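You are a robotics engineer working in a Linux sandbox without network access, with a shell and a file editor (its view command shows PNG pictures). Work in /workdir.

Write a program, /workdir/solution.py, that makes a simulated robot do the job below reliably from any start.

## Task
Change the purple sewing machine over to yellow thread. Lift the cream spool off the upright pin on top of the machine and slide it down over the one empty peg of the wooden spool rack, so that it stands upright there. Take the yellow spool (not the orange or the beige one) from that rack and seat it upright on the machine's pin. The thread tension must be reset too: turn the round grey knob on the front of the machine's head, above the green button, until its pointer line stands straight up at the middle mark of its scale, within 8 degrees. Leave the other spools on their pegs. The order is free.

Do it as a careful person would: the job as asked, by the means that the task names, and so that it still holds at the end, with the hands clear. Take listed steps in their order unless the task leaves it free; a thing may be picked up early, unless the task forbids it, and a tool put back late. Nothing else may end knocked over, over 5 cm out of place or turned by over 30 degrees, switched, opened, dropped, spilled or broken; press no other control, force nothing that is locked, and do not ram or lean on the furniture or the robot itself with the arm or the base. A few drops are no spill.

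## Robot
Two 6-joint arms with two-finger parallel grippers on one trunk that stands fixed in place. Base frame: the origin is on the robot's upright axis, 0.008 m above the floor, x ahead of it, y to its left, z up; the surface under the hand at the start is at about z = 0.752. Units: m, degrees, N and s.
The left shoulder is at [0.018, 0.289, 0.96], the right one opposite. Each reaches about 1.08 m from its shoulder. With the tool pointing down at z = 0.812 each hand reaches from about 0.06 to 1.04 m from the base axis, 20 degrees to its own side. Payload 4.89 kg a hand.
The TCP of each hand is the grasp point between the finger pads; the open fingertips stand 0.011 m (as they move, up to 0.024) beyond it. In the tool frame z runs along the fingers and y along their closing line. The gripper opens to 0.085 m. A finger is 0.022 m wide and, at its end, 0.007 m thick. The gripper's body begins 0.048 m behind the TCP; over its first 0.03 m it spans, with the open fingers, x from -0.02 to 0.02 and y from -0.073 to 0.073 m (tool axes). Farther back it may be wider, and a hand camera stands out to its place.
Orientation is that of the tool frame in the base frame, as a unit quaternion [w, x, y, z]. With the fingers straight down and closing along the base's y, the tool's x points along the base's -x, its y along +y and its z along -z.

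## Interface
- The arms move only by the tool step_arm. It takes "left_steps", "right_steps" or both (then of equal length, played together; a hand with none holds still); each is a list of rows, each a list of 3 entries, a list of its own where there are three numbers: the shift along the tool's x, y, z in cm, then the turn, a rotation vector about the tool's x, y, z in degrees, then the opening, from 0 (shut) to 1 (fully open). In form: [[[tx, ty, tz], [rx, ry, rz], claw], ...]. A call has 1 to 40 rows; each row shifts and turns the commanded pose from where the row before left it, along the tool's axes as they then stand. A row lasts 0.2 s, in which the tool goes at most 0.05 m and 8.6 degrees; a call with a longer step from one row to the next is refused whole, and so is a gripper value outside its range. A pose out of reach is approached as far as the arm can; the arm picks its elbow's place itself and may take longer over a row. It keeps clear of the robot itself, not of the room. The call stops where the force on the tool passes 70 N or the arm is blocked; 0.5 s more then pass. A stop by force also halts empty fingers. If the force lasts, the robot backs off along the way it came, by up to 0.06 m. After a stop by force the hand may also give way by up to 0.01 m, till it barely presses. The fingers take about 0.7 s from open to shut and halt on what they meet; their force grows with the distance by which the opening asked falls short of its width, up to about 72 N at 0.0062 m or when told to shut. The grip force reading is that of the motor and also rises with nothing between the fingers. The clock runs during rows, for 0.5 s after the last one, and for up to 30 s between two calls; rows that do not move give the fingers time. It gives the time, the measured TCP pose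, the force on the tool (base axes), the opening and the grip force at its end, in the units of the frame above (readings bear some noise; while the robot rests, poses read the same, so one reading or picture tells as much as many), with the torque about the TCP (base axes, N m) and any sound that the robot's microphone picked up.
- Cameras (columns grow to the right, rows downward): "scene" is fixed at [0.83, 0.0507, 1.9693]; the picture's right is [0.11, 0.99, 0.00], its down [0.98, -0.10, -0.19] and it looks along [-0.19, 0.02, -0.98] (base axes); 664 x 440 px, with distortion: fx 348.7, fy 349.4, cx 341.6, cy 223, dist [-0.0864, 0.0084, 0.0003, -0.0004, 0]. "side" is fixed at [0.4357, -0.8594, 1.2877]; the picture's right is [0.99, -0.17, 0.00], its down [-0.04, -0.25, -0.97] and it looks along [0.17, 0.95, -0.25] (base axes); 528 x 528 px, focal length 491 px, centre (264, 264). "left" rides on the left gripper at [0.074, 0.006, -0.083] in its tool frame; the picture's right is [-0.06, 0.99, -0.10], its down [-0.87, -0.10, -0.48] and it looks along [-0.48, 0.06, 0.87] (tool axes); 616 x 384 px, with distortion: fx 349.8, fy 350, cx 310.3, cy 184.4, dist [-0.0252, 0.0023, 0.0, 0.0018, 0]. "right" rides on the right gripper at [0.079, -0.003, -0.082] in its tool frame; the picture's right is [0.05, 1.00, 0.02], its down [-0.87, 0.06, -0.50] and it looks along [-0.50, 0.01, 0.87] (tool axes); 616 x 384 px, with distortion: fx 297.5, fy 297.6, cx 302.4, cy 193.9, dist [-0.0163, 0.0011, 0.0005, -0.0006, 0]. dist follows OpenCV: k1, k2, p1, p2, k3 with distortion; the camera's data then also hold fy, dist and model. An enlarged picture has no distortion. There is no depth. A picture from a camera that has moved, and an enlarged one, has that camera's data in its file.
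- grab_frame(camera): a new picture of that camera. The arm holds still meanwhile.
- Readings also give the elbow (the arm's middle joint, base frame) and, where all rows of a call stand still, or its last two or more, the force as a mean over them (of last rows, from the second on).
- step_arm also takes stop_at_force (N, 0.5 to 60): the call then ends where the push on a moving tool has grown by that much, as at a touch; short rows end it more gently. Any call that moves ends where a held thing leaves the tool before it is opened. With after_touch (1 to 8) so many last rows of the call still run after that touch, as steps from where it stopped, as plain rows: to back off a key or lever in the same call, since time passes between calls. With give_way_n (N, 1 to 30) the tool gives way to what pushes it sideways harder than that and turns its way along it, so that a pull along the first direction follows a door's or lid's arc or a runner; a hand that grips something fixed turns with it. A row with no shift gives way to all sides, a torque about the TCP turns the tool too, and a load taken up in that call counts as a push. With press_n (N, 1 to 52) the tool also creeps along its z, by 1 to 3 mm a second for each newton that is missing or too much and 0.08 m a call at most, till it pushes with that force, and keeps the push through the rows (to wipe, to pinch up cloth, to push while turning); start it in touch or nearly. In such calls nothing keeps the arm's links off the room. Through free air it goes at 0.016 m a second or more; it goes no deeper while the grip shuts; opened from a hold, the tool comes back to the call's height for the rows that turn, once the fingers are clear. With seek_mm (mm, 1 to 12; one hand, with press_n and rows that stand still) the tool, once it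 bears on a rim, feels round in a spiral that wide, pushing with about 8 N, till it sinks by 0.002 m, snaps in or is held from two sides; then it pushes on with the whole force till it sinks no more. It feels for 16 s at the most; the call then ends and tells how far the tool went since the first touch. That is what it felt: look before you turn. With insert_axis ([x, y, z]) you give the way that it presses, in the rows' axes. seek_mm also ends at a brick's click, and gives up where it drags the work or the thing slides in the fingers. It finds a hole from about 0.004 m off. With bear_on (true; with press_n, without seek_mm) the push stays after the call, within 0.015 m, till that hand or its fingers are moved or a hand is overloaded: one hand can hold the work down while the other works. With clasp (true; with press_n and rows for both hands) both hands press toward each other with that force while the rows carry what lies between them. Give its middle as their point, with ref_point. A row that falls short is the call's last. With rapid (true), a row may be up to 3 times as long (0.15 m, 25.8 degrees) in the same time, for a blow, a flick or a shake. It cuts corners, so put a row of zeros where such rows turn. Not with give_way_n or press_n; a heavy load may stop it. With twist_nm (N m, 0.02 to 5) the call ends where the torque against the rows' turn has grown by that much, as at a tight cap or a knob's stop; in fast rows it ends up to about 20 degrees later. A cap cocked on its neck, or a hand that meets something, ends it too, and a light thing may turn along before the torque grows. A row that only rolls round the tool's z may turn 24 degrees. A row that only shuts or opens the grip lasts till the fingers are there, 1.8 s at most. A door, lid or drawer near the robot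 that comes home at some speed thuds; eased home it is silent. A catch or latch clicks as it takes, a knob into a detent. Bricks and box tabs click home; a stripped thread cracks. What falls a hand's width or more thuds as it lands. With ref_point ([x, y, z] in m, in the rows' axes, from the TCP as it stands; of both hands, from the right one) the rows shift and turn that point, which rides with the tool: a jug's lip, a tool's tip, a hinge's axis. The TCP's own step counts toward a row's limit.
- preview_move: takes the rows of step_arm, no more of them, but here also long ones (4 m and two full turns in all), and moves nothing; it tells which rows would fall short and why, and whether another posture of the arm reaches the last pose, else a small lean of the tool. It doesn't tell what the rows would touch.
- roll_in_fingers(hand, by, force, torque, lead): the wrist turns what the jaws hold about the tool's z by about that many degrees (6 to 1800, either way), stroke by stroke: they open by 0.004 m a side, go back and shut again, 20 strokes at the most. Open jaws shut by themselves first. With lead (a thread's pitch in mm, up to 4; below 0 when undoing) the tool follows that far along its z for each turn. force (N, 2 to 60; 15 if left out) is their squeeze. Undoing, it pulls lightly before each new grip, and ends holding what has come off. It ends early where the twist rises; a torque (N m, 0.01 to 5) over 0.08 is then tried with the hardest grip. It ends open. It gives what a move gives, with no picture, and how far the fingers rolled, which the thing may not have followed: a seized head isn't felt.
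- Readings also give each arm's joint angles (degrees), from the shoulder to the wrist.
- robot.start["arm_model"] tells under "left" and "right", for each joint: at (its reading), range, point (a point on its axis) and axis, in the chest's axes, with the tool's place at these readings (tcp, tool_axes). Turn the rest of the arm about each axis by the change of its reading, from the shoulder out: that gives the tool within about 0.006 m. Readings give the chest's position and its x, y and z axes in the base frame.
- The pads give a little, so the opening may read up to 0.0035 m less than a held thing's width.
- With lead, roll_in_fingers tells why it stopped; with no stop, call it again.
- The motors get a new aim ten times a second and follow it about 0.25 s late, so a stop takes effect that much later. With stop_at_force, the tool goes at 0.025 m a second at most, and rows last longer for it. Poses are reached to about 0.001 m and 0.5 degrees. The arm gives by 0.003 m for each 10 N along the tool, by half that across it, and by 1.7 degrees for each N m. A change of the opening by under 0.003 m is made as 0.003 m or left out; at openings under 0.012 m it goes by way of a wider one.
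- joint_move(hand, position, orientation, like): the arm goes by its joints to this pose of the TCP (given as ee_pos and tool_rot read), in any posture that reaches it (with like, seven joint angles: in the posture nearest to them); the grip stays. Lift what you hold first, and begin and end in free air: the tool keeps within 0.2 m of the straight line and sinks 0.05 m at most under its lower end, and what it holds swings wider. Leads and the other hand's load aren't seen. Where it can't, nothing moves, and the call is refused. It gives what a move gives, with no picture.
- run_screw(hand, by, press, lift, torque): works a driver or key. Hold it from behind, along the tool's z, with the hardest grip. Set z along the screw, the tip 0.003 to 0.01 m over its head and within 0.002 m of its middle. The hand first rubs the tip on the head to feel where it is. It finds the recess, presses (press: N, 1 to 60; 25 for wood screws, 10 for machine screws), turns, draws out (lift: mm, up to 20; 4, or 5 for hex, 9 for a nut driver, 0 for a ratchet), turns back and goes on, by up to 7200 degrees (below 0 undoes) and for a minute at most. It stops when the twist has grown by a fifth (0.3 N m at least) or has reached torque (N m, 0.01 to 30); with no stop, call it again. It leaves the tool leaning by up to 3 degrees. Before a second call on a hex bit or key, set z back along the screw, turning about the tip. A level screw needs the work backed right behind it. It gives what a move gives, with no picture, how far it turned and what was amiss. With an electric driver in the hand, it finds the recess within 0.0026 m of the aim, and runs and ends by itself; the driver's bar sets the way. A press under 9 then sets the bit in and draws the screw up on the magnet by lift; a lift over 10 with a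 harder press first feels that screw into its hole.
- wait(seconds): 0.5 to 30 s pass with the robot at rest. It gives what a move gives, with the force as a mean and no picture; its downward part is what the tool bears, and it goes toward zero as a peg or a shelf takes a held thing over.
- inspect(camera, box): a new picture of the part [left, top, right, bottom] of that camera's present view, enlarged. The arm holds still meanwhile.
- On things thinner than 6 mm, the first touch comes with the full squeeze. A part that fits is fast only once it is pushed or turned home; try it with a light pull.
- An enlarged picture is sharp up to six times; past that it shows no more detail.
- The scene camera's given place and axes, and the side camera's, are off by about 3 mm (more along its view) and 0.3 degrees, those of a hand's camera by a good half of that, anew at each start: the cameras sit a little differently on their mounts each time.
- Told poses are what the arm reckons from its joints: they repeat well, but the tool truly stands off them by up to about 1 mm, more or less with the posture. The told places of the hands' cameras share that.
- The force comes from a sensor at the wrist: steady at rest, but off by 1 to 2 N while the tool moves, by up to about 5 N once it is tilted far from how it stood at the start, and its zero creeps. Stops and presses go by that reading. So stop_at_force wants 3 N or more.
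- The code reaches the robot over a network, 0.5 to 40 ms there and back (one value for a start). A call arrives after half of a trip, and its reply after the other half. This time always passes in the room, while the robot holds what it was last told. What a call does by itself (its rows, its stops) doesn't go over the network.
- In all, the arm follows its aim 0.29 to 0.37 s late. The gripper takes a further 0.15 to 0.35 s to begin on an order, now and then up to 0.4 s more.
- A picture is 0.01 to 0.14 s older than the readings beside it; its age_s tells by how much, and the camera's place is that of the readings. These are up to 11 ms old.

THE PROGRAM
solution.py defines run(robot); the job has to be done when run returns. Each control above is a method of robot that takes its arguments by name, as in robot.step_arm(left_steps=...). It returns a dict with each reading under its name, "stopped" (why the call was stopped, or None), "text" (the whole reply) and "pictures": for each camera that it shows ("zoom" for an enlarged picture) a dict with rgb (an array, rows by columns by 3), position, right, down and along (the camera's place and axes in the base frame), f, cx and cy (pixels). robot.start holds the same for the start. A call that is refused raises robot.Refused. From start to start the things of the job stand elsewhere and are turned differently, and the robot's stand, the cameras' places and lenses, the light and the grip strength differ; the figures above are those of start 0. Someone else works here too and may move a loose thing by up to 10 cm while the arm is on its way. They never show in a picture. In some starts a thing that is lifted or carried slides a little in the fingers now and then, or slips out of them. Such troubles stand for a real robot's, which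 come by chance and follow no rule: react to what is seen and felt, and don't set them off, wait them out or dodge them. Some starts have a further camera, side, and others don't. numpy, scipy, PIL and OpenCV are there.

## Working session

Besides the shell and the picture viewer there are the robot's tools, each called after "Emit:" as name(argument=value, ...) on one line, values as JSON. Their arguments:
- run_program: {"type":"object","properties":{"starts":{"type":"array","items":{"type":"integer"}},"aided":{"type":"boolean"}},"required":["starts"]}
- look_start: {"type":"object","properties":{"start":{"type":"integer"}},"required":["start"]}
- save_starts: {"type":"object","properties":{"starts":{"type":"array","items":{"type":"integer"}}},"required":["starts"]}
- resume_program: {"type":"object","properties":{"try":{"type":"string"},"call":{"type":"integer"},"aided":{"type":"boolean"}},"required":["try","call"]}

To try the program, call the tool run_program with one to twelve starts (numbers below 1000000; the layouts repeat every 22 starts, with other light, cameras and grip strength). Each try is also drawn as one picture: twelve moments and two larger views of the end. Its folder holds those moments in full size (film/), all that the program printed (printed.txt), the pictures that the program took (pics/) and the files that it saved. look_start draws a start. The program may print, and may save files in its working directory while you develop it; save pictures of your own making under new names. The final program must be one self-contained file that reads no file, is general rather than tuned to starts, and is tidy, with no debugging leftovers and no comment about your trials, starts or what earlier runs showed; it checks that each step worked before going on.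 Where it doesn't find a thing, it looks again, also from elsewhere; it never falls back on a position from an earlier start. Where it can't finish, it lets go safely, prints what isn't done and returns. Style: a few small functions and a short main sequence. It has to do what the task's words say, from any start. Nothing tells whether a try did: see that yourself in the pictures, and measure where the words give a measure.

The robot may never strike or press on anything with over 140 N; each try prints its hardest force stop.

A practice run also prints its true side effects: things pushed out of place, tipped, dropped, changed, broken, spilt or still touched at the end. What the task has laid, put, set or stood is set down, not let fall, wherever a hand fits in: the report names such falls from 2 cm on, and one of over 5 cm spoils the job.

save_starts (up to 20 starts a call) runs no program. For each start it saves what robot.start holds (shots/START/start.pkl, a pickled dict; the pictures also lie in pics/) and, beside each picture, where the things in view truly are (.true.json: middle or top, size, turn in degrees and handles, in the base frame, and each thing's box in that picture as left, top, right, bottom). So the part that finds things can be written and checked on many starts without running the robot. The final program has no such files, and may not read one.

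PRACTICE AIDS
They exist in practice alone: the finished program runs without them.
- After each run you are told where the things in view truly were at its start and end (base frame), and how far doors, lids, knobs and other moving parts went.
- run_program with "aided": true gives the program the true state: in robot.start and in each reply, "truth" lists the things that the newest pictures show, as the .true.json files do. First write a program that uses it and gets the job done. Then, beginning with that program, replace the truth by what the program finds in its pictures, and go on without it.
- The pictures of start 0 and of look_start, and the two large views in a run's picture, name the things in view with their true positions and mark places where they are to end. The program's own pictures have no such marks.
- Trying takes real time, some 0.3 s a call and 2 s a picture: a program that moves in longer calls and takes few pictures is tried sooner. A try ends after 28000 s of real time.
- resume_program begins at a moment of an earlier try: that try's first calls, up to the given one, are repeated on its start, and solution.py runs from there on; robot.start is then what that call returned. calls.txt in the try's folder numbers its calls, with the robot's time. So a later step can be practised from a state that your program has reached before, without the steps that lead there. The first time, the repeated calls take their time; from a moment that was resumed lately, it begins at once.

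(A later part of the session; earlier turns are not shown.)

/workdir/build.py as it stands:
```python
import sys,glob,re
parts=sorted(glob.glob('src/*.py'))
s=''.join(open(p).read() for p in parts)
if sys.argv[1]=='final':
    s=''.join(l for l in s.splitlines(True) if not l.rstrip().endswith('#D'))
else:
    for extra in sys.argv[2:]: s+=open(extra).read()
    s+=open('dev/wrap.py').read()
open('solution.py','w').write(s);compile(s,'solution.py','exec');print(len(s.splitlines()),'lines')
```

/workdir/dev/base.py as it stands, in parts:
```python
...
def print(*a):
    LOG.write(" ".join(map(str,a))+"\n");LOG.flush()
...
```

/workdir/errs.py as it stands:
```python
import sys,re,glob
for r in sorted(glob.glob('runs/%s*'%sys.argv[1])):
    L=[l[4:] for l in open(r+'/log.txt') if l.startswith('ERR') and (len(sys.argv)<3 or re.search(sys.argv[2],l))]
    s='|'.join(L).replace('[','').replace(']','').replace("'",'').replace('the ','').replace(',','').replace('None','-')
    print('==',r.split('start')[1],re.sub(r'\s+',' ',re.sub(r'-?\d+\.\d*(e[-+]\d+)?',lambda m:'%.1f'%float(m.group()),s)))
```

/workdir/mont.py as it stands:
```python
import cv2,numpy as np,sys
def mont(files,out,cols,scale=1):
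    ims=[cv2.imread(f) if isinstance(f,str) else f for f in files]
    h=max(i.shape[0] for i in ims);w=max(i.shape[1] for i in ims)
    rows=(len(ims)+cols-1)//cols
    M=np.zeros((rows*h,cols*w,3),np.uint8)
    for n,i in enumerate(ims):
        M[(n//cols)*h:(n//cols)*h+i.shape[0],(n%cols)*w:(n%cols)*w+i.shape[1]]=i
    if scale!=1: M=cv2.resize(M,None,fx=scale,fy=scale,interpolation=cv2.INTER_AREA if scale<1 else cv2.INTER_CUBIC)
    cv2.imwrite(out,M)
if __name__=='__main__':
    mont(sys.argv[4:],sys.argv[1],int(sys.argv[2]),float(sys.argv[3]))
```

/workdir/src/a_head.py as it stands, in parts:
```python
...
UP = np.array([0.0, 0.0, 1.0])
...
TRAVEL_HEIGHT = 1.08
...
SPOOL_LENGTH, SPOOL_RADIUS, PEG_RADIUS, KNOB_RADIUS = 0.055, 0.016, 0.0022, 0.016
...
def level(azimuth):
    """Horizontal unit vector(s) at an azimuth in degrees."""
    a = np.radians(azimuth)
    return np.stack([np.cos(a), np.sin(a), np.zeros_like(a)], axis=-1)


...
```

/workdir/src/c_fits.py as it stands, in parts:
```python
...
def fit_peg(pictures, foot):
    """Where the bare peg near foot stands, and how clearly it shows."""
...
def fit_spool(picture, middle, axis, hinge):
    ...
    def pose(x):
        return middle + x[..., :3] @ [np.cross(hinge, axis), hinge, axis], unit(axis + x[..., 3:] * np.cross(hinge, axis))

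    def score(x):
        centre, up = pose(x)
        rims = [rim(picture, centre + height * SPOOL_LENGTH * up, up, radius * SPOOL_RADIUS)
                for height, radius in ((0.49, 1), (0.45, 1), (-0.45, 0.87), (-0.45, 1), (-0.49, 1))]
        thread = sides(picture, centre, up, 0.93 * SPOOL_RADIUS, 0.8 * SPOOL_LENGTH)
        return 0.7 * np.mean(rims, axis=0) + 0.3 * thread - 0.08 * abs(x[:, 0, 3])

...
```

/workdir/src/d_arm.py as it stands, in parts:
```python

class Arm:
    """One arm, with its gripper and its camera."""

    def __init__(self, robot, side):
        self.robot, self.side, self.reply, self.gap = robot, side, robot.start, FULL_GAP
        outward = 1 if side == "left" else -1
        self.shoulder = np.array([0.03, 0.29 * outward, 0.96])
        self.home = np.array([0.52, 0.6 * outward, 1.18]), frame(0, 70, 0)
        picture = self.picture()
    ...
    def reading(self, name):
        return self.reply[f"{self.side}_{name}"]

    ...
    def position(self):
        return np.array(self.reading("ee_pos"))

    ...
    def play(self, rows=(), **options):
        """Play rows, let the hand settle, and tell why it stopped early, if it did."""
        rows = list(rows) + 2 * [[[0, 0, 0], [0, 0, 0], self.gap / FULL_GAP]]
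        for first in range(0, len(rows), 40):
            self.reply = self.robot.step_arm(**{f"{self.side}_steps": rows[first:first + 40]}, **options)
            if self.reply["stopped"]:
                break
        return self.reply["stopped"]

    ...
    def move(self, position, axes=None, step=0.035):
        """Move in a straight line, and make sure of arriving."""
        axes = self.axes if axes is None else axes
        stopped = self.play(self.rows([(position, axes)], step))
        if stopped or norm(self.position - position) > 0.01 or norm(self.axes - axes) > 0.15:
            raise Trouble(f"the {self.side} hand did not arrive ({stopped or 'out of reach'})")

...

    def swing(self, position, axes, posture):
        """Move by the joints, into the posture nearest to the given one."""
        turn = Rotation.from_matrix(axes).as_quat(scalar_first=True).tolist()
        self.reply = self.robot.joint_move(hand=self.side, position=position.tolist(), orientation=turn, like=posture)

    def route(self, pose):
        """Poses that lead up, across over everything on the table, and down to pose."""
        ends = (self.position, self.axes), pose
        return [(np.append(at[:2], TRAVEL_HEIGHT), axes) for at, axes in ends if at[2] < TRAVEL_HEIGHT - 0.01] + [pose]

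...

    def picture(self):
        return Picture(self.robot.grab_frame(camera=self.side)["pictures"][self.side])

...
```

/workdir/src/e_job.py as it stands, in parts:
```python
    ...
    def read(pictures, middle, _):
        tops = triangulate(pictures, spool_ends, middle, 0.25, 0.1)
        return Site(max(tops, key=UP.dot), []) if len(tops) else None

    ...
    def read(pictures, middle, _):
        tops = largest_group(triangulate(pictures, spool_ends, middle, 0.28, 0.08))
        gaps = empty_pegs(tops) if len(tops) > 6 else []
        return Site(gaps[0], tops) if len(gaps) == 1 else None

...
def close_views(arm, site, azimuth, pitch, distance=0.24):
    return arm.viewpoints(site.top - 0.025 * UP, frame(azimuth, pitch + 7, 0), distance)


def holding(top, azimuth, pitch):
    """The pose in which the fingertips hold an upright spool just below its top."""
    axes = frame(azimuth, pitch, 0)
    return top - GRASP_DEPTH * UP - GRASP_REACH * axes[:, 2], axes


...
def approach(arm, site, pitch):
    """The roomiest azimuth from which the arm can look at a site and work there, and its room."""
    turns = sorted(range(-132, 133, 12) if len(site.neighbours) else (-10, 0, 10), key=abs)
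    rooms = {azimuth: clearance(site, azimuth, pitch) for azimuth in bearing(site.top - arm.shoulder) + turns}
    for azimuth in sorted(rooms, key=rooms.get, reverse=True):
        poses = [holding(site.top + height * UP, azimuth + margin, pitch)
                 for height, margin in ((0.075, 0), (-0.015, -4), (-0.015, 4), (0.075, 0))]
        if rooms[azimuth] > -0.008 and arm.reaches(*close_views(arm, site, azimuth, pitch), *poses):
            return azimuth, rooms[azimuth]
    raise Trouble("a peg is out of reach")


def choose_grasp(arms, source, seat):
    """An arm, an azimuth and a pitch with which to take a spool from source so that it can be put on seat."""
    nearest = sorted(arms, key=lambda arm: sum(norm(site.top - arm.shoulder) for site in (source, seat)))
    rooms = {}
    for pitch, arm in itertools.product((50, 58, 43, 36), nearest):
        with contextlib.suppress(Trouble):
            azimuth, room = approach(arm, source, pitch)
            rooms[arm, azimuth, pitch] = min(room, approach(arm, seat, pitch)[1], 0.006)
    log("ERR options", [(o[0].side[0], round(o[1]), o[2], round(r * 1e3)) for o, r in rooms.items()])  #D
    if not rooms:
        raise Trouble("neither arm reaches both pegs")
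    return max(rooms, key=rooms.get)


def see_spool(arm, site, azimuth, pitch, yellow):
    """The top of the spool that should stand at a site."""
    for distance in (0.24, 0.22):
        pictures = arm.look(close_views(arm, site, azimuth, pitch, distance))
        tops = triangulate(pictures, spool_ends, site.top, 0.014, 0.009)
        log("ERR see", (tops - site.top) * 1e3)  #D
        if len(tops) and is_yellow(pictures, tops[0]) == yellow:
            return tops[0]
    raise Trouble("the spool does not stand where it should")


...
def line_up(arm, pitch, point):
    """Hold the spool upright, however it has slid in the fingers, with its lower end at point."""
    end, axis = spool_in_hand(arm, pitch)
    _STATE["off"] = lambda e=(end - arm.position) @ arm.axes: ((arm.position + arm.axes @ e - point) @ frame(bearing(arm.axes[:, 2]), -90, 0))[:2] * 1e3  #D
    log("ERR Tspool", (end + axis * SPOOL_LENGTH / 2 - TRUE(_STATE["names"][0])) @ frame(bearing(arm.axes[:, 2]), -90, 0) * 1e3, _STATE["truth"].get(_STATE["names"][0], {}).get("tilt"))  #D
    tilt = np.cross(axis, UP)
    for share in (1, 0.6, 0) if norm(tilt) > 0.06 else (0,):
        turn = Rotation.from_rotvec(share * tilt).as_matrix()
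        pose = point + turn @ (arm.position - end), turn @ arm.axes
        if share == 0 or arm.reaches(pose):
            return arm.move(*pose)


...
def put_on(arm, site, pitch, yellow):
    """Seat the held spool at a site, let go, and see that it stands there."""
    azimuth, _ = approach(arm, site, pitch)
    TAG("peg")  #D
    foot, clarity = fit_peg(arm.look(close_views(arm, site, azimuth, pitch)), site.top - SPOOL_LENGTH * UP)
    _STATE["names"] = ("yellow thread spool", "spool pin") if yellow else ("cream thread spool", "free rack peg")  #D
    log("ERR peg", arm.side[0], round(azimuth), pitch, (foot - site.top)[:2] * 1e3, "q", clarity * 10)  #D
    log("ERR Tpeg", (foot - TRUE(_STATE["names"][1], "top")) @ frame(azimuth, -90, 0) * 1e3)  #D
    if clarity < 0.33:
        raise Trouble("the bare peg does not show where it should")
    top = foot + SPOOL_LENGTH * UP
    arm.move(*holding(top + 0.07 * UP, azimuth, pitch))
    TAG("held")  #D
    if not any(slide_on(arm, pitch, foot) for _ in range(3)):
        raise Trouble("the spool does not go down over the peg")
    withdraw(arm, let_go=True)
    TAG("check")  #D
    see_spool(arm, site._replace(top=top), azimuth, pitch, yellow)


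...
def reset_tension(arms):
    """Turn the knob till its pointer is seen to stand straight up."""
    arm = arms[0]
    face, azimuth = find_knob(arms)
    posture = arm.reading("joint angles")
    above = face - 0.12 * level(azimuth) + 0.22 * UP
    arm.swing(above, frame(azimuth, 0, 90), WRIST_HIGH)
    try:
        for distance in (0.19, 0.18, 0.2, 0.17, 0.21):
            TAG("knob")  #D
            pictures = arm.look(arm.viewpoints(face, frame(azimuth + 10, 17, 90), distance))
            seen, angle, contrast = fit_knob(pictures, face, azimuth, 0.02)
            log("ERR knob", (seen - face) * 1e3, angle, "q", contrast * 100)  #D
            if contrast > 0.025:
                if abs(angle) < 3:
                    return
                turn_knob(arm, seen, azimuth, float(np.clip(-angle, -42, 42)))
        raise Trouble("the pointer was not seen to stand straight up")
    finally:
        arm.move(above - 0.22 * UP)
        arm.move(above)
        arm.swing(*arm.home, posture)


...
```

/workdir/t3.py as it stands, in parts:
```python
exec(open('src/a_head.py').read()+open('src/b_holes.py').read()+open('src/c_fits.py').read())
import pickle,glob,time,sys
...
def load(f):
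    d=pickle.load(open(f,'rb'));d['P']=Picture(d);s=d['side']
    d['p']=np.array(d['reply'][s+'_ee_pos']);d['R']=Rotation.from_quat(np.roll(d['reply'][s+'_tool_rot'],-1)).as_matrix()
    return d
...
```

Emit:
run_program(starts=[2200,2201,2202,2203,2204,2205,2206,2207,2208,2209,2210,2211])

```text
start 2200: the program ran to its end; ended at 235 s after 217 calls; force stops 0; side effects: none; picture: runs/018_start2200/film.png
truly, at the start (base frame, m): cream thread spool middle [0.994, 0.03, 1.025], turned -90.0 degrees; free rack peg top [0.428, 0.217, 0.763], turned -90.0 degrees; yellow thread spool middle [0.498, -0.13, 0.821], turned 65.0 degrees; spool pin top [0.994, 0.03, 0.998], turned -90.0 degrees; tension dial middle [0.937, 0.237, 0.94], turned to -38.0 degrees (shut -40.0, open 40.0); teal thread spool middle [0.496, 0.218, 0.821], turned 169.0 degrees; blue thread spool middle [0.497, 0.16, 0.821], turned -154.0 degrees
truly, at the end (base frame, m): cream thread spool middle [0.431, 0.216, 0.791], turned -173.0 degrees; free rack peg top [0.431, 0.217, 0.763], turned -90.0 degrees; yellow thread spool middle [0.993, 0.03, 1.025], turned 85.0 degrees; spool pin top [0.994, 0.03, 0.998], turned -90.0 degrees; tension dial middle [0.937, 0.237, 0.94], turned to -0.6 degrees (shut -40.0, open 40.0)
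truly, parts that move: tension dial turns from -40 (shut) to 40 (open) degrees: -38 at the start, -38 to -0.6 on the way, -0.6 at the end; speed control slides from -32 (shut) to 32 (open) mm: 0 at the start, 0 to 0 on the way, 0 at the end; needle button slides from 0 (shut) to 3 (open) mm: -0 at the start, -0 to -0 on the way, -0 at the end; thread take-up slides from -2 (shut) to 36 (open) mm: -0 at the start, -0 to -0 on the way, -0 at the end; winder spindle turns from 0 (shut) to 360 (open) degrees: 0 at the start, 0 to 0 on the way, 0 at the end; start-stop button slides from 0 (shut) to 3 (open) mm: -0 at the start, -0 to -0 on the way, -0 at the end; bobbin winder lever turns from 0 (shut) to 35 (open) degrees: 0 at the start, 0 to 0 on the way, 0 at the end; presser foot lever turns from 0 (shut) to 50 (open) degrees: -0 at the start, -0 to -0 on the way, -0 at the end

start 2201: the program ran to its end; ended at 228 s after 178 calls; force stops 0; side effects: none; picture: runs/018_start2201/film.png
truly, at the start (base frame, m): cream thread spool middle [0.981, 0.039, 1.024], turned -87.0 degrees; free rack peg top [0.483, 0.159, 0.763], turned -84.0 degrees; yellow thread spool middle [0.589, -0.18, 0.82], turned -38.0 degrees; spool pin top [0.981, 0.039, 0.997], turned -87.0 degrees; tension dial middle [0.912, 0.243, 0.939], turned to -38.0 degrees (shut -40.0, open 40.0); teal thread spool middle [0.551, 0.166, 0.82], turned 175.0 degrees
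truly, at the end (base frame, m): cream thread spool middle [0.483, 0.158, 0.79], turned -72.0 degrees; free rack peg top [0.483, 0.159, 0.763], turned -84.0 degrees; yellow thread spool middle [0.981, 0.039, 1.024], turned 8.0 degrees; spool pin top [0.981, 0.039, 0.997], turned -87.0 degrees; tension dial middle [0.912, 0.243, 0.939], turned to -0.4 degrees (shut -40.0, open 40.0)
truly, parts that move: tension dial turns from -40 (shut) to 40 (open) degrees: -38 at the start, -38 to -0.4 on the way, -0.4 at the end; speed control slides from -32 (shut) to 32 (open) mm: 0 at the start, 0 to 0 on the way, 0 at the end; needle button slides from 0 (shut) to 3 (open) mm: -0 at the start, -0 to -0 on the way, -0 at the end; winder spindle turns from 0 (shut) to 360 (open) degrees: 0 at the start, 0 to 0 on the way, 0 at the end; bobbin winder lever turns from 0 (shut) to 35 (open) degrees: 0 at the start, 0 to 0 on the way, 0 at the end; thread take-up slides from -2 (shut) to 36 (open) mm: -0 at the start, -0 to -0 on the way, -0 at the end; start-stop button slides from 0 (shut) to 3 (open) mm: -0 at the start, -0 to -0 on the way, -0 at the end; reset button slides from 0 (shut) to 3 (open) mm: -0 at the start, -0 to -0 on the way, -0 at the end

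start 2202: the program ran to its end; ended at 218 s after 177 calls; force stops 0; side effects: none; picture: runs/018_start2202/film.png
truly, at the start (base frame, m): cream thread spool middle [0.977, -0.012, 1.037], turned -84.0 degrees; free rack peg top [0.471, -0.02, 0.776], turned -81.0 degrees; yellow thread spool middle [0.591, -0.353, 0.833], turned -87.0 degrees; spool pin top [0.977, -0.012, 1.01], turned -84.0 degrees; tension dial middle [0.899, 0.188, 0.952], turned to -38.0 degrees (shut -40.0, open 40.0); red thread spool middle [0.574, -0.239, 0.833], turned -34.0 degrees; pink thread spool middle [0.565, -0.182, 0.833], turned -71.0 degrees; orange thread spool middle [0.582, -0.296, 0.833], turned 3.0 degrees; purple thread spool middle [0.556, -0.124, 0.833], turned -108.0 degrees; beige thread spool middle [0.506, -0.249, 0.803], turned 67.0 degrees; black thread spool middle [0.498, -0.192, 0.803], turned 30.0 degrees; blue thread spool middle [0.547, -0.067, 0.833], turned -145.0 degrees; brown thread spool middle [0.515, -0.307, 0.803], turned 104.0 degrees; grey thread spool middle [0.489, -0.135, 0.803], turned -7.0 degrees; green thread spool middle [0.524, -0.364, 0.803], turned 141.0 degrees; spool rack middle [0.531, -0.187, 0.805], turned -81.0 degrees
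truly, at the end (base frame, m): cream thread spool middle [0.473, -0.022, 0.803], turned -96.0 degrees; free rack peg top [0.472, -0.021, 0.776], turned -81.0 degrees; yellow thread spool middle [0.978, -0.013, 1.037], turned -78.0 degrees; spool pin top [0.977, -0.012, 1.01], turned -84.0 degrees; tension dial middle [0.899, 0.188, 0.952], turned to -0.0 degrees (shut -40.0, open 40.0); marker cap middle [0.63, 0.629, 0.768], turned -76.0 degrees; green thread spool middle [0.524, -0.365, 0.803], turned 141.0 degrees; fabric marker middle [0.684, 0.643, 0.769], turned -76.0 degrees
truly, parts that move: tension dial turns from -40 (shut) to 40 (open) degrees: -38 at the start, -38 to -0 on the way, -0 at the end; speed control slides from -32 (shut) to 32 (open) mm: 0 at the start, 0 to 0 on the way, 0 at the end; needle button slides from 0 (shut) to 3 (open) mm: -0 at the start, -0 to -0 on the way, -0 at the end; winder spindle turns from 0 (shut) to 360 (open) degrees: 0 at the start, 0 to 0 on the way, 0 at the end; bobbin winder lever turns from 0 (shut) to 35 (open) degrees: 0 at the start, 0 to 0 on the way, 0 at the end; thread take-up slides from -2 (shut) to 36 (open) mm: -0 at the start, -0 to -0 on the way, -0 at the end; hand wheel turns from 0 (shut) to 360 (open) degrees: 0 at the start, 0 to 0 on the way, 0 at the end; needle light button slides from 0 (shut) to 3 (open) mm: -0 at the start, -0 to -0 on the way, -0 at the end

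start 2203: the program ran to its end; ended at 219 s after 201 calls; force stops 0; side effects: none; picture: runs/018_start2203/film.png
truly, at the start (base frame, m): cream thread spool middle [0.876, -0.09, 1.027], turned -95.0 degrees; free rack peg top [0.343, -0.036, 0.765], turned -81.0 degrees; yellow thread spool middle [0.463, -0.369, 0.823], turned 7.0 degrees; spool pin top [0.876, -0.09, 1.0], turned -95.0 degrees; tension dial middle [0.837, 0.121, 0.942], turned to -38.0 degrees (shut -40.0, open 40.0); orange thread spool middle [0.454, -0.312, 0.823], turned 3.0 degrees; red thread spool middle [0.446, -0.254, 0.823], turned -34.0 degrees; pink thread spool middle [0.437, -0.197, 0.823], turned -71.0 degrees; brown thread spool middle [0.387, -0.322, 0.793], turned 104.0 degrees; green thread spool middle [0.396, -0.379, 0.793], turned 141.0 degrees
truly, at the end (base frame, m): cream thread spool middle [0.342, -0.036, 0.793], turned -110.0 degrees; free rack peg top [0.342, -0.036, 0.765], turned -81.0 degrees; yellow thread spool middle [0.875, -0.091, 1.027], turned -55.0 degrees; spool pin top [0.876, -0.09, 1.0], turned -95.0 degrees; tension dial middle [0.837, 0.121, 0.942], turned to -1.2 degrees (shut -40.0, open 40.0); spent reel middle [0.521, -0.589, 0.778], turned -119.0 degrees; spent reel middle [0.512, -0.612, 0.778], turned -119.0 degrees; scrap bowl middle [0.514, -0.6, 0.778], turned -119.0 degrees; marker cap middle [0.656, 0.605, 0.758], turned -87.0 degrees
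truly, parts that move: tension dial turns from -40 (shut) to 40 (open) degrees: -38 at the start, -38 to -1.2 on the way, -1.2 at the end; speed control slides from -32 (shut) to 32 (open) mm: 0 at the start, 0 to 0 on the way, 0 at the end; needle button slides from 0 (shut) to 3 (open) mm: -0 at the start, -0 to -0 on the way, -0 at the end; winder spindle turns from 0 (shut) to 360 (open) degrees: 0 at the start, 0 to 0 on the way, 0 at the end; bobbin winder lever turns from 0 (shut) to 35 (open) degrees: 0 at the start, 0 to 0 on the way, 0 at the end; thread take-up slides from -2 (shut) to 36 (open) mm: -0 at the start, -0 to -0 on the way, -0 at the end; hand wheel turns from 0 (shut) to 360 (open) degrees: 0 at the start, 0 to 0 on the way, 0 at the end; reset button slides from 0 (shut) to 3 (open) mm: -0 at the start, -0 to -0 on the way, -0 at the end

start 2204: the program ran to its end; ended at 210 s after 189 calls; force stops 0; side effects: none; picture: runs/018_start2204/film.png
truly, at the start (base frame, m): cream thread spool middle [0.888, -0.035, 1.032], turned -90.0 degrees; free rack peg top [0.416, 0.001, 0.771], turned -98.0 degrees; yellow thread spool middle [0.437, -0.353, 0.828], turned -91.0 degrees; spool pin top [0.888, -0.035, 1.005], turned -90.0 degrees; tension dial middle [0.83, 0.172, 0.947], turned to -38.0 degrees (shut -40.0, open 40.0)
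truly, at the end (base frame, m): cream thread spool middle [0.416, 0.001, 0.798], turned -120.0 degrees; free rack peg top [0.416, 0.001, 0.771], turned -98.0 degrees; yellow thread spool middle [0.887, -0.036, 1.032], turned 4.0 degrees; spool pin top [0.888, -0.035, 1.005], turned -90.0 degrees; tension dial middle [0.83, 0.172, 0.947], turned to -2.9 degrees (shut -40.0, open 40.0); spent reel middle [0.59, -0.584, 0.782], turned -36.0 degrees; scrap bowl middle [0.602, -0.593, 0.783], turned -36.0 degrees; spent reel middle [0.615, -0.597, 0.782], turned -36.0 degrees; marker cap middle [0.606, 0.637, 0.763], turned -82.0 degrees; fabric marker middle [0.661, 0.646, 0.764], turned -82.0 degrees
truly, parts that move: tension dial turns from -40 (shut) to 40 (open) degrees: -38 at the start, -38 to -2.9 on the way, -2.9 at the end; speed control slides from -32 (shut) to 32 (open) mm: 0 at the start, 0 to 0 on the way, 0 at the end; needle button slides from 0 (shut) to 3 (open) mm: -0 at the start, -0 to -0 on the way, -0 at the end; winder spindle turns from 0 (shut) to 360 (open) degrees: 0 at the start, 0 to 0 on the way, 0 at the end; bobbin winder lever turns from 0 (shut) to 35 (open) degrees: 0 at the start, 0 to 0 on the way, 0 at the end; thread take-up slides from -2 (shut) to 36 (open) mm: -0 at the start, -0 to -0 on the way, -0 at the end; hand wheel turns from 0 (shut) to 360 (open) degrees: 0 at the start, 0 to 0 on the way, 0 at the end; needle light button slides from 0 (shut) to 3 (open) mm: -0 at the start, -0 to -0 on the way, -0 at the end

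start 2205: the program ran to its end; ended at 222 s after 183 calls; force stops 0; side effects: none; picture: runs/018_start2205/film.png
truly, at the start (base frame, m): cream thread spool middle [0.953, 0.051, 1.039], turned -90.0 degrees; free rack peg top [0.479, 0.085, 0.778], turned -95.0 degrees; yellow thread spool middle [0.514, -0.268, 0.835], turned 20.0 degrees; spool pin top [0.953, 0.051, 1.012], turned -90.0 degrees; tension dial middle [0.894, 0.257, 0.954], turned to -38.0 degrees (shut -40.0, open 40.0); red thread spool middle [0.525, -0.152, 0.835], turned -48.0 degrees; orange thread spool middle [0.519, -0.21, 0.835], turned -11.0 degrees; pink thread spool middle [0.53, -0.095, 0.835], turned -85.0 degrees; beige thread spool middle [0.457, -0.146, 0.805], turned 53.0 degrees; brown thread spool middle [0.452, -0.204, 0.805], turned 90.0 degrees; purple thread spool middle [0.536, -0.037, 0.835], turned -122.0 degrees; black thread spool middle [0.462, -0.088, 0.805], turned 16.0 degrees; green thread spool middle [0.446, -0.261, 0.805], turned 127.0 degrees; grey thread spool middle [0.468, -0.03, 0.805], turned -21.0 degrees; blue thread spool middle [0.541, 0.021, 0.835], turned -159.0 degrees
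truly, at the end (base frame, m): cream thread spool middle [0.48, 0.084, 0.805], turned -82.0 degrees; free rack peg top [0.479, 0.085, 0.778], turned -95.0 degrees; yellow thread spool middle [0.953, 0.051, 1.039], turned 8.0 degrees; spool pin top [0.953, 0.051, 1.012], turned -90.0 degrees; tension dial middle [0.894, 0.257, 0.954], turned to -1.2 degrees (shut -40.0, open 40.0)
truly, parts that move: tension dial turns from -40 (shut) to 40 (open) degrees: -38 at the start, -38 to -1.2 on the way, -1.2 at the end; speed control slides from -32 (shut) to 32 (open) mm: 0 at the start, 0 to 0 on the way, 0 at the end; needle button slides from 0 (shut) to 3 (open) mm: -0 at the start, -0 to -0 on the way, -0 at the end; winder spindle turns from 0 (shut) to 360 (open) degrees: 0 at the start, 0 to 0 on the way, 0 at the end; bobbin winder lever turns from 0 (shut) to 35 (open) degrees: 0 at the start, 0 to 0 on the way, 0 at the end; thread take-up slides from -2 (shut) to 36 (open) mm: -0 at the start, -0 to -0 on the way, -0 at the end; hand wheel turns from 0 (shut) to 360 (open) degrees: 0 at the start, 0 to 0 on the way, 0 at the end; reset button slides from 0 (shut) to 3 (open) mm: -0 at the start, -0 to -0 on the way, -0 at the end

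start 2206: the program ran to its end; ended at 211 s after 201 calls; force stops 0; side effects: none; picture: runs/018_start2206/film.png
truly, at the start (base frame, m): cream thread spool middle [0.874, -0.085, 1.031], turned -92.0 degrees; free rack peg top [0.412, -0.039, 0.77], turned -97.0 degrees; yellow thread spool middle [0.439, -0.393, 0.827], turned 86.0 degrees; spool pin top [0.874, -0.085, 1.004], turned -92.0 degrees; tension dial middle [0.823, 0.124, 0.946], turned to -38.0 degrees (shut -40.0, open 40.0); orange thread spool middle [0.446, -0.335, 0.827], turned -13.0 degrees; red thread spool middle [0.453, -0.278, 0.827], turned -50.0 degrees; teal thread spool middle [0.48, -0.047, 0.827], turned 162.0 degrees
truly, at the end (base frame, m): cream thread spool middle [0.412, -0.04, 0.797], turned -112.0 degrees; free rack peg top [0.412, -0.039, 0.77], turned -97.0 degrees; yellow thread spool middle [0.874, -0.085, 1.031], turned 40.0 degrees; spool pin top [0.874, -0.085, 1.004], turned -92.0 degrees; tension dial middle [0.823, 0.124, 0.946], turned to -0.5 degrees (shut -40.0, open 40.0); spent reel middle [0.534, -0.584, 0.781], turned -91.0 degrees; scrap bowl middle [0.531, -0.571, 0.785], turned -91.0 degrees; spent reel middle [0.531, -0.557, 0.781], turned -91.0 degrees; marker cap middle [0.614, 0.597, 0.762], turned -84.0 degrees; fabric marker middle [0.67, 0.603, 0.763], turned -84.0 degrees; orange thread spool middle [0.446, -0.335, 0.827], turned -13.0 degrees
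truly, parts that move: tension dial turns from -40 (shut) to 40 (open) degrees: -38 at the start, -38 to -0.5 on the way, -0.5 at the end; speed control slides from -32 (shut) to 32 (open) mm: 0 at the start, 0 to 0 on the way, 0 at the end; needle button slides from 0 (shut) to 3 (open) mm: -0 at the start, -0 to -0 on the way, -0 at the end; winder spindle turns from 0 (shut) to 360 (open) degrees: 0 at the start, 0 to 0 on the way, 0 at the end; bobbin winder lever turns from 0 (shut) to 35 (open) degrees: 0 at the start, 0 to 0 on the way, 0 at the end; thread take-up slides from -2 (shut) to 36 (open) mm: -0 at the start, -0 to -0 on the way, -0 at the end; hand wheel turns from 0 (shut) to 360 (open) degrees: 0 at the start, 0 to 0 on the way, 0 at the end; reset button slides from 0 (shut) to 3 (open) mm: -0 at the start, -0 to -0 on the way, -0 at the end

start 2207: the program ran to its end; ended at 213 s after 197 calls; force stops 0; side effects: none; picture: runs/018_start2207/film.png
truly, at the start (base frame, m): cream thread spool middle [0.964, 0.088, 1.038], turned -86.0 degrees; free rack peg top [0.487, 0.39, 0.776], turned -95.0 degrees; yellow thread spool middle [0.525, 0.038, 0.834], turned 33.0 degrees; spool pin top [0.964, 0.088, 1.011], turned -86.0 degrees; tension dial middle [0.892, 0.291, 0.953], turned to -38.0 degrees (shut -40.0, open 40.0)
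truly, at the end (base frame, m): cream thread spool middle [0.487, 0.389, 0.804], turned -68.0 degrees; free rack peg top [0.487, 0.39, 0.776], turned -95.0 degrees; yellow thread spool middle [0.964, 0.088, 1.038], turned 11.0 degrees; spool pin top [0.964, 0.088, 1.011], turned -86.0 degrees; tension dial middle [0.892, 0.291, 0.953], turned to -0.5 degrees (shut -40.0, open 40.0); teal thread spool middle [0.555, 0.384, 0.834], turned 164.0 degrees; blue thread spool middle [0.55, 0.326, 0.834], turned -159.0 degrees; marker cap middle [0.636, 0.739, 0.769], turned -78.0 degrees
truly, parts that move: tension dial turns from -40 (shut) to 40 (open) degrees: -38 at the start, -38 to -0.5 on the way, -0.5 at the end; speed control slides from -32 (shut) to 32 (open) mm: 0 at the start, 0 to 0 on the way, 0 at the end; needle button slides from 0 (shut) to 3 (open) mm: -0 at the start, -0 to -0 on the way, -0 at the end; thread take-up slides from -2 (shut) to 36 (open) mm: -0 at the start, -0 to -0 on the way, -0 at the end; winder spindle turns from 0 (shut) to 360 (open) degrees: 0 at the start, 0 to 0 on the way, 0 at the end; bobbin winder lever turns from 0 (shut) to 35 (open) degrees: 0 at the start, 0 to 0 on the way, 0 at the end; reset button slides from 0 (shut) to 3 (open) mm: -0 at the start, -0 to -0 on the way, -0 at the end; hand wheel turns from 0 (shut) to 360 (open) degrees: 0 at the start, 0 to 0 on the way, 0 at the end

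start 2208: the program ran to its end; ended at 220 s after 202 calls; force stops 0; side effects: none; picture: runs/018_start2208/film.png
truly, at the start (base frame, m): cream thread spool middle [0.97, -0.134, 1.034], turned -97.0 degrees; free rack peg top [0.471, -0.054, 0.773], turned -90.0 degrees; yellow thread spool middle [0.54, -0.402, 0.83], turned 10.0 degrees; spool pin top [0.97, -0.134, 1.007], turned -97.0 degrees; tension dial middle [0.939, 0.078, 0.949], turned to -38.0 degrees (shut -40.0, open 40.0)
truly, at the end (base frame, m): cream thread spool middle [0.471, -0.054, 0.8], turned -102.0 degrees; free rack peg top [0.471, -0.054, 0.773], turned -90.0 degrees; yellow thread spool middle [0.971, -0.134, 1.034], turned 29.0 degrees; spool pin top [0.97, -0.134, 1.007], turned -97.0 degrees; tension dial middle [0.939, 0.078, 0.949], turned to -0.5 degrees (shut -40.0, open 40.0); spent reel middle [0.615, -0.59, 0.784], turned -149.0 degrees; scrap bowl middle [0.624, -0.58, 0.785], turned -149.0 degrees; spent reel middle [0.636, -0.573, 0.784], turned -149.0 degrees; green thread spool middle [0.472, -0.402, 0.8], turned 132.0 degrees; orange thread spool middle [0.54, -0.344, 0.83], turned -6.0 degrees
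truly, parts that move: tension dial turns from -40 (shut) to 40 (open) degrees: -38 at the start, -38 to -0.5 on the way, -0.5 at the end; speed control slides from -32 (shut) to 32 (open) mm: 0 at the start, 0 to 0 on the way, 0 at the end; needle button slides from 0 (shut) to 3 (open) mm: -0 at the start, -0 to -0 on the way, -0 at the end; winder spindle turns from 0 (shut) to 360 (open) degrees: 0 at the start, 0 to 0 on the way, 0 at the end; bobbin winder lever turns from 0 (shut) to 35 (open) degrees: 0 at the start, 0 to 0 on the way, 0 at the end; thread take-up slides from -2 (shut) to 36 (open) mm: -0 at the start, -0 to -0 on the way, -0 at the end; reset button slides from 0 (shut) to 3 (open) mm: -0 at the start, -0 to -0 on the way, -0 at the end; hand wheel turns from 0 (shut) to 360 (open) degrees: 0 at the start, 0 to 0 on the way, 0 at the end

start 2209: the program ran to its end; ended at 93 s after 150 calls; force stops 0; side effects: none; picture: runs/018_start2209/film.png
truly, at the start (base frame, m): cream thread spool middle [0.88, 0.126, 1.042], turned -83.0 degrees; free rack peg top [0.326, 0.389, 0.78], turned -73.0 degrees; yellow thread spool middle [0.495, 0.077, 0.838], turned 128.0 degrees; spool pin top [0.88, 0.126, 1.014], turned -83.0 degrees; tension dial middle [0.798, 0.325, 0.956], turned to -38.0 degrees (shut -40.0, open 40.0); orange thread spool middle [0.478, 0.133, 0.838], turned 11.0 degrees; green thread spool middle [0.43, 0.057, 0.808], turned 149.0 degrees
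truly, at the end (base frame, m): cream thread spool middle [0.327, 0.388, 0.808], turned -161.0 degrees; free rack peg top [0.327, 0.389, 0.78], turned -73.0 degrees; yellow thread spool middle [0.495, 0.077, 0.838], turned 128.0 degrees; spool pin top [0.88, 0.126, 1.014], turned -83.0 degrees; tension dial middle [0.798, 0.325, 0.956], turned to -38.0 degrees (shut -40.0, open 40.0); teal thread spool middle [0.393, 0.409, 0.838], turned -178.0 degrees; white thread spool middle [0.344, 0.334, 0.808], turned -36.0 degrees; blue thread spool middle [0.409, 0.354, 0.838], turned -137.0 degrees; grey thread spool middle [0.362, 0.278, 0.808], turned 1.0 degrees; purple thread spool middle [0.427, 0.298, 0.838], turned -100.0 degrees; black thread spool middle [0.379, 0.223, 0.808], turned 38.0 degrees; pink thread spool middle [0.444, 0.243, 0.838], turned -63.0 degrees; spool rack middle [0.411, 0.233, 0.809], turned -73.0 degrees; beige thread spool middle [0.396, 0.168, 0.808], turned 75.0 degrees; red thread spool middle [0.461, 0.188, 0.838], turned -26.0 degrees; marker cap middle [0.521, 0.761, 0.773], turned -75.0 degrees
truly, parts that move: tension dial turns from -40 (shut) to 40 (open) degrees: -38 at the start, -38 to -38 on the way, -38 at the end; speed control slides from -32 (shut) to 32 (open) mm: 0 at the start, 0 to 0 on the way, 0 at the end; needle button slides from 0 (shut) to 3 (open) mm: -0 at the start, -0 to -0 on the way, -0 at the end; winder spindle turns from 0 (shut) to 360 (open) degrees: 0 at the start, 0 to 0 on the way, 0 at the end; bobbin winder lever turns from 0 (shut) to 35 (open) degrees: 0 at the start, 0 to 0 on the way, 0 at the end; thread take-up slides from -2 (shut) to 36 (open) mm: -0 at the start, -0 to -0 on the way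, -0 at the end; hand wheel turns from 0 (shut) to 360 (open) degrees: 0 at the start, 0 to 0 on the way, 0 at the end; reset button slides from 0 (shut) to 3 (open) mm: -0 at the start, -0 to -0 on the way, -0 at the end
Setback: the left hand did not arrive (out of reach).
Setback: the left hand did not arrive (out of reach).
Setback: the left hand did not arrive (out of reach).
Setback: the left hand did not arrive (out of reach).
Not done: changing the thread; the yellow spool is not on the pin.
Not done: resetting the tension; the left hand did not arrive (out of reach).

start 2210: the program ran to its end; ended at 221 s after 170 calls; force stops 0; side effects: none; picture: runs/018_start2210/film.png
truly, at the start (base frame, m): cream thread spool middle [0.874, 0.141, 1.025], turned -84.0 degrees; free rack peg top [0.343, 0.145, 0.764], turned -72.0 degrees; yellow thread spool middle [0.514, -0.166, 0.821], turned 69.0 degrees; spool pin top [0.874, 0.141, 0.998], turned -84.0 degrees; tension dial middle [0.794, 0.34, 0.94], turned to -38.0 degrees (shut -40.0, open 40.0); red thread spool middle [0.479, -0.055, 0.821], turned -25.0 degrees; pink thread spool middle [0.461, 0.0, 0.821], turned -62.0 degrees; orange thread spool middle [0.497, -0.11, 0.821], turned 12.0 degrees; purple thread spool middle [0.443, 0.055, 0.821], turned -99.0 degrees
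truly, at the end (base frame, m): cream thread spool middle [0.344, 0.145, 0.791], turned -60.0 degrees; free rack peg top [0.343, 0.145, 0.764], turned -72.0 degrees; yellow thread spool middle [0.874, 0.141, 1.025], turned 83.0 degrees; spool pin top [0.874, 0.141, 0.998], turned -84.0 degrees; tension dial middle [0.794, 0.34, 0.94], turned to -1.1 degrees (shut -40.0, open 40.0)
truly, parts that move: tension dial turns from -40 (shut) to 40 (open) degrees: -38 at the start, -38 to -1.1 on the way, -1.1 at the end; speed control slides from -32 (shut) to 32 (open) mm: 0 at the start, 0 to 0 on the way, 0 at the end; needle button slides from 0 (shut) to 3 (open) mm: -0 at the start, -0 to -0 on the way, -0 at the end; winder spindle turns from 0 (shut) to 360 (open) degrees: 0 at the start, 0 to 0 on the way, 0 at the end; bobbin winder lever turns from 0 (shut) to 35 (open) degrees: 0 at the start, 0 to 0 on the way, 0 at the end; thread take-up slides from -2 (shut) to 36 (open) mm: -0 at the start, -0 to -0 on the way, -0 at the end; reset button slides from 0 (shut) to 3 (open) mm: -0 at the start, -0 to -0 on the way, -0 at the end; hand wheel turns from 0 (shut) to 360 (open) degrees: 0 at the start, 0 to 0 on the way, 0 at the end

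start 2211: the program ran to its end; ended at 223 s after 217 calls; force stops 0; side effects: none; picture: runs/018_start2211/film.png
truly, at the start (base frame, m): cream thread spool middle [1.003, 0.155, 1.036], turned -85.0 degrees; free rack peg top [0.426, 0.303, 0.774], turned -86.0 degrees; yellow thread spool middle [0.518, -0.039, 0.832], turned -48.0 degrees; spool pin top [1.003, 0.155, 1.008], turned -85.0 degrees; tension dial middle [0.928, 0.356, 0.95], turned to -38.0 degrees (shut -40.0, open 40.0); teal thread spool middle [0.493, 0.308, 0.832], turned 173.0 degrees; blue thread spool middle [0.498, 0.25, 0.832], turned -150.0 degrees
truly, at the end (base frame, m): cream thread spool middle [0.426, 0.304, 0.802], turned 4.0 degrees; free rack peg top [0.426, 0.303, 0.774], turned -86.0 degrees; yellow thread spool middle [1.004, 0.154, 1.036], turned 15.0 degrees; spool pin top [1.003, 0.155, 1.008], turned -85.0 degrees; tension dial middle [0.928, 0.356, 0.95], turned to -1.3 degrees (shut -40.0, open 40.0)
truly, parts that move: tension dial turns from -40 (shut) to 40 (open) degrees: -38 at the start, -38.1 to -1.3 on the way, -1.3 at the end; speed control slides from -32 (shut) to 32 (open) mm: 0 at the start, 0 to 0 on the way, 0 at the end; needle button slides from 0 (shut) to 3 (open) mm: -0 at the start, -0 to -0 on the way, -0 at the end; winder spindle turns from 0 (shut) to 360 (open) degrees: 0 at the start, 0 to 0 on the way, 0 at the end; bobbin winder lever turns from 0 (shut) to 35 (open) degrees: 0 at the start, 0 to 0 on the way, 0 at the end; thread take-up slides from -2 (shut) to 36 (open) mm: -0 at the start, -0 to -0 on the way, -0 at the end; reset button slides from 0 (shut) to 3 (open) mm: -0 at the start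, -0 to -0 on the way, -0 at the end; hand wheel turns from 0 (shut) to 360 (open) degrees: 0 at the start, 0 to 0 on the way, 0 at the end
```

```bash
cd /workdir; python errs.py 018 '^ERR (peg|TRO|NOT|left|seek|push|survey.*None)' | cut -c1-500
```

```text
== 2200 peg l -106 36 4.6 -2.0 q 7.4 |left 38.9 -0.6 -0.0 |seek 15.5 -0.6 -0.2 |push 14.5 |left -0.5 0.3 -0.2 |peg r 19 43 -1.1 -4.1 q 6.9 |left -1.1 -1.7 -0.2 
== 2201 peg l -4 50 1.9 1.7 q 3.7 |left 38.4 -0.4 -0.7 |seek -1.3 -1.4 0.1 |peg l -15 50 2.9 2.3 q 6.7 |left 49.0 -0.1 0.0 |seek -0.3 -0.4 0.5 
== 2202 peg r 7 43 -0.8 0.3 q 4.4 |left 41.2 0.4 0.5 |seek 1.2 -0.6 0.5 |peg r 16 50 -0.4 0.3 q 7.2 |left -0.8 -0.3 -0.4 
== 2203 peg r 3 50 1.7 0.5 q 5.4 |left 39.7 -0.5 0.5 |seek 0.7 -2.6 -0.1 |peg r 13 50 0.8 0.7 q 7.5 |left 21.9 0.0 -0.0 |push 0.6 
== 2204 peg r -11 50 3.0 0.4 q 5.7 |left -1.9 -1.4 0.5 |peg r 16 50 -0.1 0.6 q 7.7 |left 1.6 -0.8 0.0 
== 2205 peg l -13 50 -0.5 1.0 q 5.2 |left -0.1 -1.0 0.0 |peg l -15 50 -0.4 1.7 q 7.1 |left 2.3 -0.3 -0.3 
== 2206 peg r -3 50 1.4 -0.7 q 5.6 |left 39.9 0.7 -0.4 |seek 0.1 -2.9 -0.8 |peg r 14 50 -0.2 0.4 q 7.3 |left -0.2 -1.5 -0.6 
== 2207 peg l 1 50 -0.9 -0.2 q 5.6 |left 40.9 -0.0 -0.5 |seek 1.3 -1.1 0.1 |peg l -12 50 1.2 0.8 q 7.0 |left 50.4 0.2 0.4 |seek 0.5 -1.9 -0.0 
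== 2208 peg r 4 50 -0.8 -0.7 q 5.5 |left 39.9 0.1 0.3 |seek -0.3 -2.3 -0.7 |peg r 10 50 -0.9 -0.3 q 7.5 |left 48.4 -0.2 0.2 |seek -1.3 -1.0 -0.2 
== 2209 peg l -90 36 -3.1 -5.8 q 4.1 |left 42.8 -0.6 0.5 |seek 2.9 -1.9 -0.0 |TROUBLE left hand did not arrive (out of reach) |TROUBLE left hand did not arrive (out of reach) |TROUBLE left hand did not arrive (out of reach) |TROUBLE left hand did not arrive (out of reach) |NOT DONE yellow spool is not on pin |NOT DONE left hand did not arrive (out of reach) 
== 2210 peg l 11 50 3.6 4.4 q 4.6 |left 40.1 -0.0 -0.7 |seek 0.2 -2.4 -0.7 |peg r 27 50 -2.6 -4.5 q 7.1 |left 50.8 -0.3 -1.0 |seek 0.6 -1.3 -0.6 
== 2211 peg l 74 50 -1.6 -2.6 q 6.8 |left -0.4 -0.8 0.3 |peg l -8 50 1.2 0.5 q 7.4 |left 27.5 -0.6 -0.4 |push 26.5 |left 50.0 0.2 -0.3 |seek 0.4 -0.2 -0.5 
```

```bash
cd /workdir && for s in 2200 2209 2211; do grep "ERR options" runs/018_start$s/log.txt | head -1 | tr -d "',"; done;  n=$(grep -n "ERR TROUBLE" runs/018_start2209/log.txt | head -1 | cut -d: -f1); sed -n "$((n-5)),$((n+1))p" runs/018_start2209/log.txt | sed 's/step_arm //;s/| .*//' | cut -c1-200; python errs.py 018_start2211 '^ERR (hand|left)'; python errs.py 018_start2200 '^ERR (hand|left)'
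```

```text
ERR options [(l -15 43 3) (r 19 43 4) (l -15 36 4) (r 19 36 3)]
ERR options [(l -11 50 4) (r 26 50 -1) (l -11 58 5) (l -11 43 3) (r 26 43 -1) (l -11 36 5) (r 26 36 -3)]
ERR options [(l -8 50 3) (l -8 43 3) (l -8 36 3)]
pic p020_check_left.pkl
left {} t 89.1 [0.273, 0.4763, 0.9412] F [-0.1, 0.5, 0.8] gap 0.0853 q [-73.2, -17.8, 0.0, 136.3, 72.7, 77.2, -168.0] None 
pic p021_check_left.pkl
ERR see [[1.4353 0.6722 2.7514]]
left {} t 90.0 [0.2729, 0.4764, 0.9442] F [0.3, 0.4, 1.0] gap 0.0853 q [-73.0, -18.1, 0.0, 135.9, 72.2, 77.3, -167.9] None 
ERR TROUBLE the left hand did not arrive (out of reach)
left {} t 90.8 [0.2729, 0.4764, 0.9441] F [0.3, 0.4, 0.9] gap 0.0853 q [-73.0, -18.0, 0.0, 135.9, 72.2, 77.3, -167.9] None 
== 2211 hand -2.2 0.3 0.4 tilt 0.0 q 5.7 |hand -3.2 2.2 -0.5 tilt -0.1 q 6.1 |left -0.4 -0.8 0.3 |hand -2.3 0.2 0.5 tilt -0.9 q 4.4 |hand -6.2 1.9 0.7 tilt -12.1 q 5.5 |left 27.5 -0.6 -0.4 |hand -6.5 1.9 1.1 tilt -5.1 q 5.5 |left 50.0 0.2 -0.3 
== 2200 hand -1.7 0.8 0.4 tilt 0.1 q 5.3 |hand -3.3 2.8 -0.5 tilt -3.2 q 5.3 |left 38.9 -0.6 -0.0 |hand -3.0 2.6 -0.1 tilt -4.0 q 5.3 |left -0.5 0.3 -0.2 |hand 1.4 0.3 -0.5 tilt -0.7 q 4.6 |hand 0.3 0.7 -2.0 tilt 2.5 q 5.8 |left -1.1 -1.7 -0.2 
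```

```bash
cd /workdir && python - <<'E'
def rep(a,b):
    global s
    assert s.count(a)==1,a
    s=s.replace(a,b)
p='src/c_fits.py';s=open(p).read()
rep('((0.49, 1), (0.45, 1), (-0.45, 0.87), (-0.45, 1), (-0.49, 1))','((0.495, 1), (0.455, 1), (-0.455, 0.87), (-0.455, 1), (-0.495, 1))')
rep('0.93 * SPOOL_RADIUS','0.945 * SPOOL_RADIUS')
open(p,'w').write(s)
p='src/d_arm.py';s=open(p).read()
a=s.index('    def swing');b=s.index('    def picture')
s=s[:a]+'''    def swing(self, position, axes, posture=None):
        """Move by the joints, into the posture nearest to the given one or to the arm's first."""
        self.reply = self.robot.joint_move(hand=self.side, position=position.tolist(),
                                           orientation=Rotation.from_matrix(axes).as_quat(scalar_first=True).tolist(),
                                           like=posture or self.robot.start[f"{self.side}_joint angles"])

    def reaches(self, first, *others):
        """Whether the hand can travel to the first pose and go straight on through the others."""
        rows = self.rows(route((self.position, self.axes), first) + list(others), 0.15)
        return "every row is in reach" in self.robot.preview_move(**{f"{self.side}_steps": rows})["text"]

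    def travel(self, *pose):
        for waypoint in route((self.position, self.axes), pose):
            self.move(*waypoint)

    def park(self):
        if norm(self.position - self.home[0]) > 0.02:
            (self.travel if self.reaches(self.home) else self.swing)(*self.home)

'''+s[b:]
rep('''class Arm:''','''def route(start, goal):
    """Poses that lead up from start, across over everything on the table, and down to goal."""
    low = [pose for pose in (start, goal) if pose[0][2] < TRAVEL_HEIGHT - 0.01]
    return [(np.append(position[:2], TRAVEL_HEIGHT), axes) for position, axes in low] + [goal]


class Arm:''')
rep('norm(self.position - position) > 0.01 or','norm(self.position - position) > 0.015 or')
open(p,'w').write(s)
p='src/e_job.py';s=open(p).read()
rep('''        poses = [holding(site.top + height * UP, azimuth + margin, pitch)
                 for height, margin in ((0.075, 0), (-0.015, -4), (-0.015, 4), (0.075, 0))]
        if rooms[azimuth] > -0.008 and arm.reaches(*close_views(arm, site, azimuth, pitch), *poses):''','''        views = close_views(arm, site, azimuth, pitch)
        poses = [holding(site.top + height * UP, azimuth + margin, pitch)
                 for height, margin in ((0.075, 0), (-0.015, -4), (-0.015, 4), (0.075, 0))]
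        if rooms[azimuth] > -0.008 and arm.reaches(*views, *poses, *views, *route(views[-1], arm.home)):''')
rep('approach(arm, seat, pitch)[1], 0.006)','approach(arm, seat, pitch)[1], 0.002)')
rep('see_spool(arm, site._replace(top=top), azimuth, pitch, yellow)','see_spool(arm, site, azimuth, pitch, yellow)')
rep('''    top = foot + SPOOL_LENGTH * UP
    arm.move(*holding(top + 0.07 * UP, azimuth, pitch))''','''    arm.move(*holding(site.top + 0.07 * UP, azimuth, pitch))''')
rep('site.top, 0.014, 0.009)','site.top, 0.016, 0.01)')
rep('''    posture = arm.reading("joint angles")
''','')
rep('arm.swing(*arm.home, posture)','arm.swing(*arm.home)')
rep('norm(tilt) > 0.06','norm(tilt) > 0.045')
open(p,'w').write(s)
E
python build.py dev; grep -h "ERR see" runs/01[0-8]*/log.txt | tr -d '[]' | awk '{if(NF<5){n++;next}; d=sqrt($3^2+$4^2+$5^2); if(d>m)m=d; z=($5<0?-$5:$5); if(z>mz)mz=z; s+=z*z; c++} END{print c,n,m,mz,sqrt(s/c)}';  grep -h "ERR peg" runs/01[0-8]*/log.txt | awk '{print $NF}' | sort -n | head -6 | cut -c1-4 | tr '\n' ' '
```

```text
736 lines
147  15.5125 3.2168 1.15234
3.71 3.85 4.05 4.05 4.06 4.10 
```

```bash
cd /workdir && grep "ERR see" runs/01[0-8]*/log.txt | tr -d '[]' | awk '{d=sqrt($3^2+$4^2+$5^2); print d,$1,$3,$4,$5}' | sort -rn | head -4; cat > t16.py <<'E'
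from t3 import *
import re,json
from multiprocessing import Pool
def one(r):
    fs=sorted(glob.glob(r+'/*_peg_*.pkl'))[:3]
    if len(fs)<3: return None
    D=[load(f) for f in fs];Ps=[d['P'] for d in D];p=Ps[1]
    foot=p.eye+0.24*np.array([0,-0.28,1])@p.axes-0.03*UP
    f,q=fit_peg(Ps,foot)
    null=[fit_peg(Ps,f+0.026*level(a))[1] for a in (0,90,180,270)]+[fit_peg(Ps,f+0.055*level(a))[1] for a in (0,90,180,270)]
    return q,r[5:],np.sort(null)[::-1]
if __name__=='__main__':
    R=sorted(x for x in Pool(2).map(one,sorted(glob.glob('runs/01[178]*'))) if x)
    for x in R[:8]+R[-3:]: print('%.1f'%(x[0]*10),x[1],x[2]*10)
E
OMP_NUM_THREADS=1 python t16.py
```

```text
15.5125 runs/018_start2200/log.txt:ERR 15.500000000000018 -0.5847 -0.211
12.2102 runs/011_start1033/log.txt:ERR 11.699999999999992 1.4 3.2
6.38796 runs/011_start1032/log.txt:ERR -0.7312 6.2125 1.2947
6.10433 runs/011_start1028/log.txt:ERR 3.5756 3.759 3.2168
3.7 018_start2201 [4.2 3.  2.2 2.2 1.9 1.7 1.7 1.4]
3.9 011_start1027 [4.4 3.1 2.6 2.6 2.5 1.9 1.7 1.2]
4.0 018_start2209 [2.8 2.6 2.5 2.4 2.4 1.5 1.5 1.4]
4.1 017_start1012 [3.3 3.  2.5 2.4 2.3 2.2 2.  2. ]
4.2 011_start1032 [4.1 3.2 2.7 2.5 2.2 1.9 1.6 1.4]
4.4 018_start2202 [2.8 2.8 2.6 2.4 2.4 2.2 1.7 1.4]
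4.4 011_start1029 [3.9 3.2 2.9 2.6 2.2 1.7 1.7 1.6]
4.5 011_start1031 [2.9 2.8 2.7 2.6 2.3 2.3 1.9 1.5]
6.8 018_start2211 [3.7 3.7 3.  3.  2.3 2.2 2.1 1.2]
7.0 017_start1033 [3.4 3.2 3.  2.9 2.8 2.8 2.8 2.6]
7.3 018_start2200 [4.7 4.3 3.2 2.7 2.7 2.7 2.3 1.9]
```

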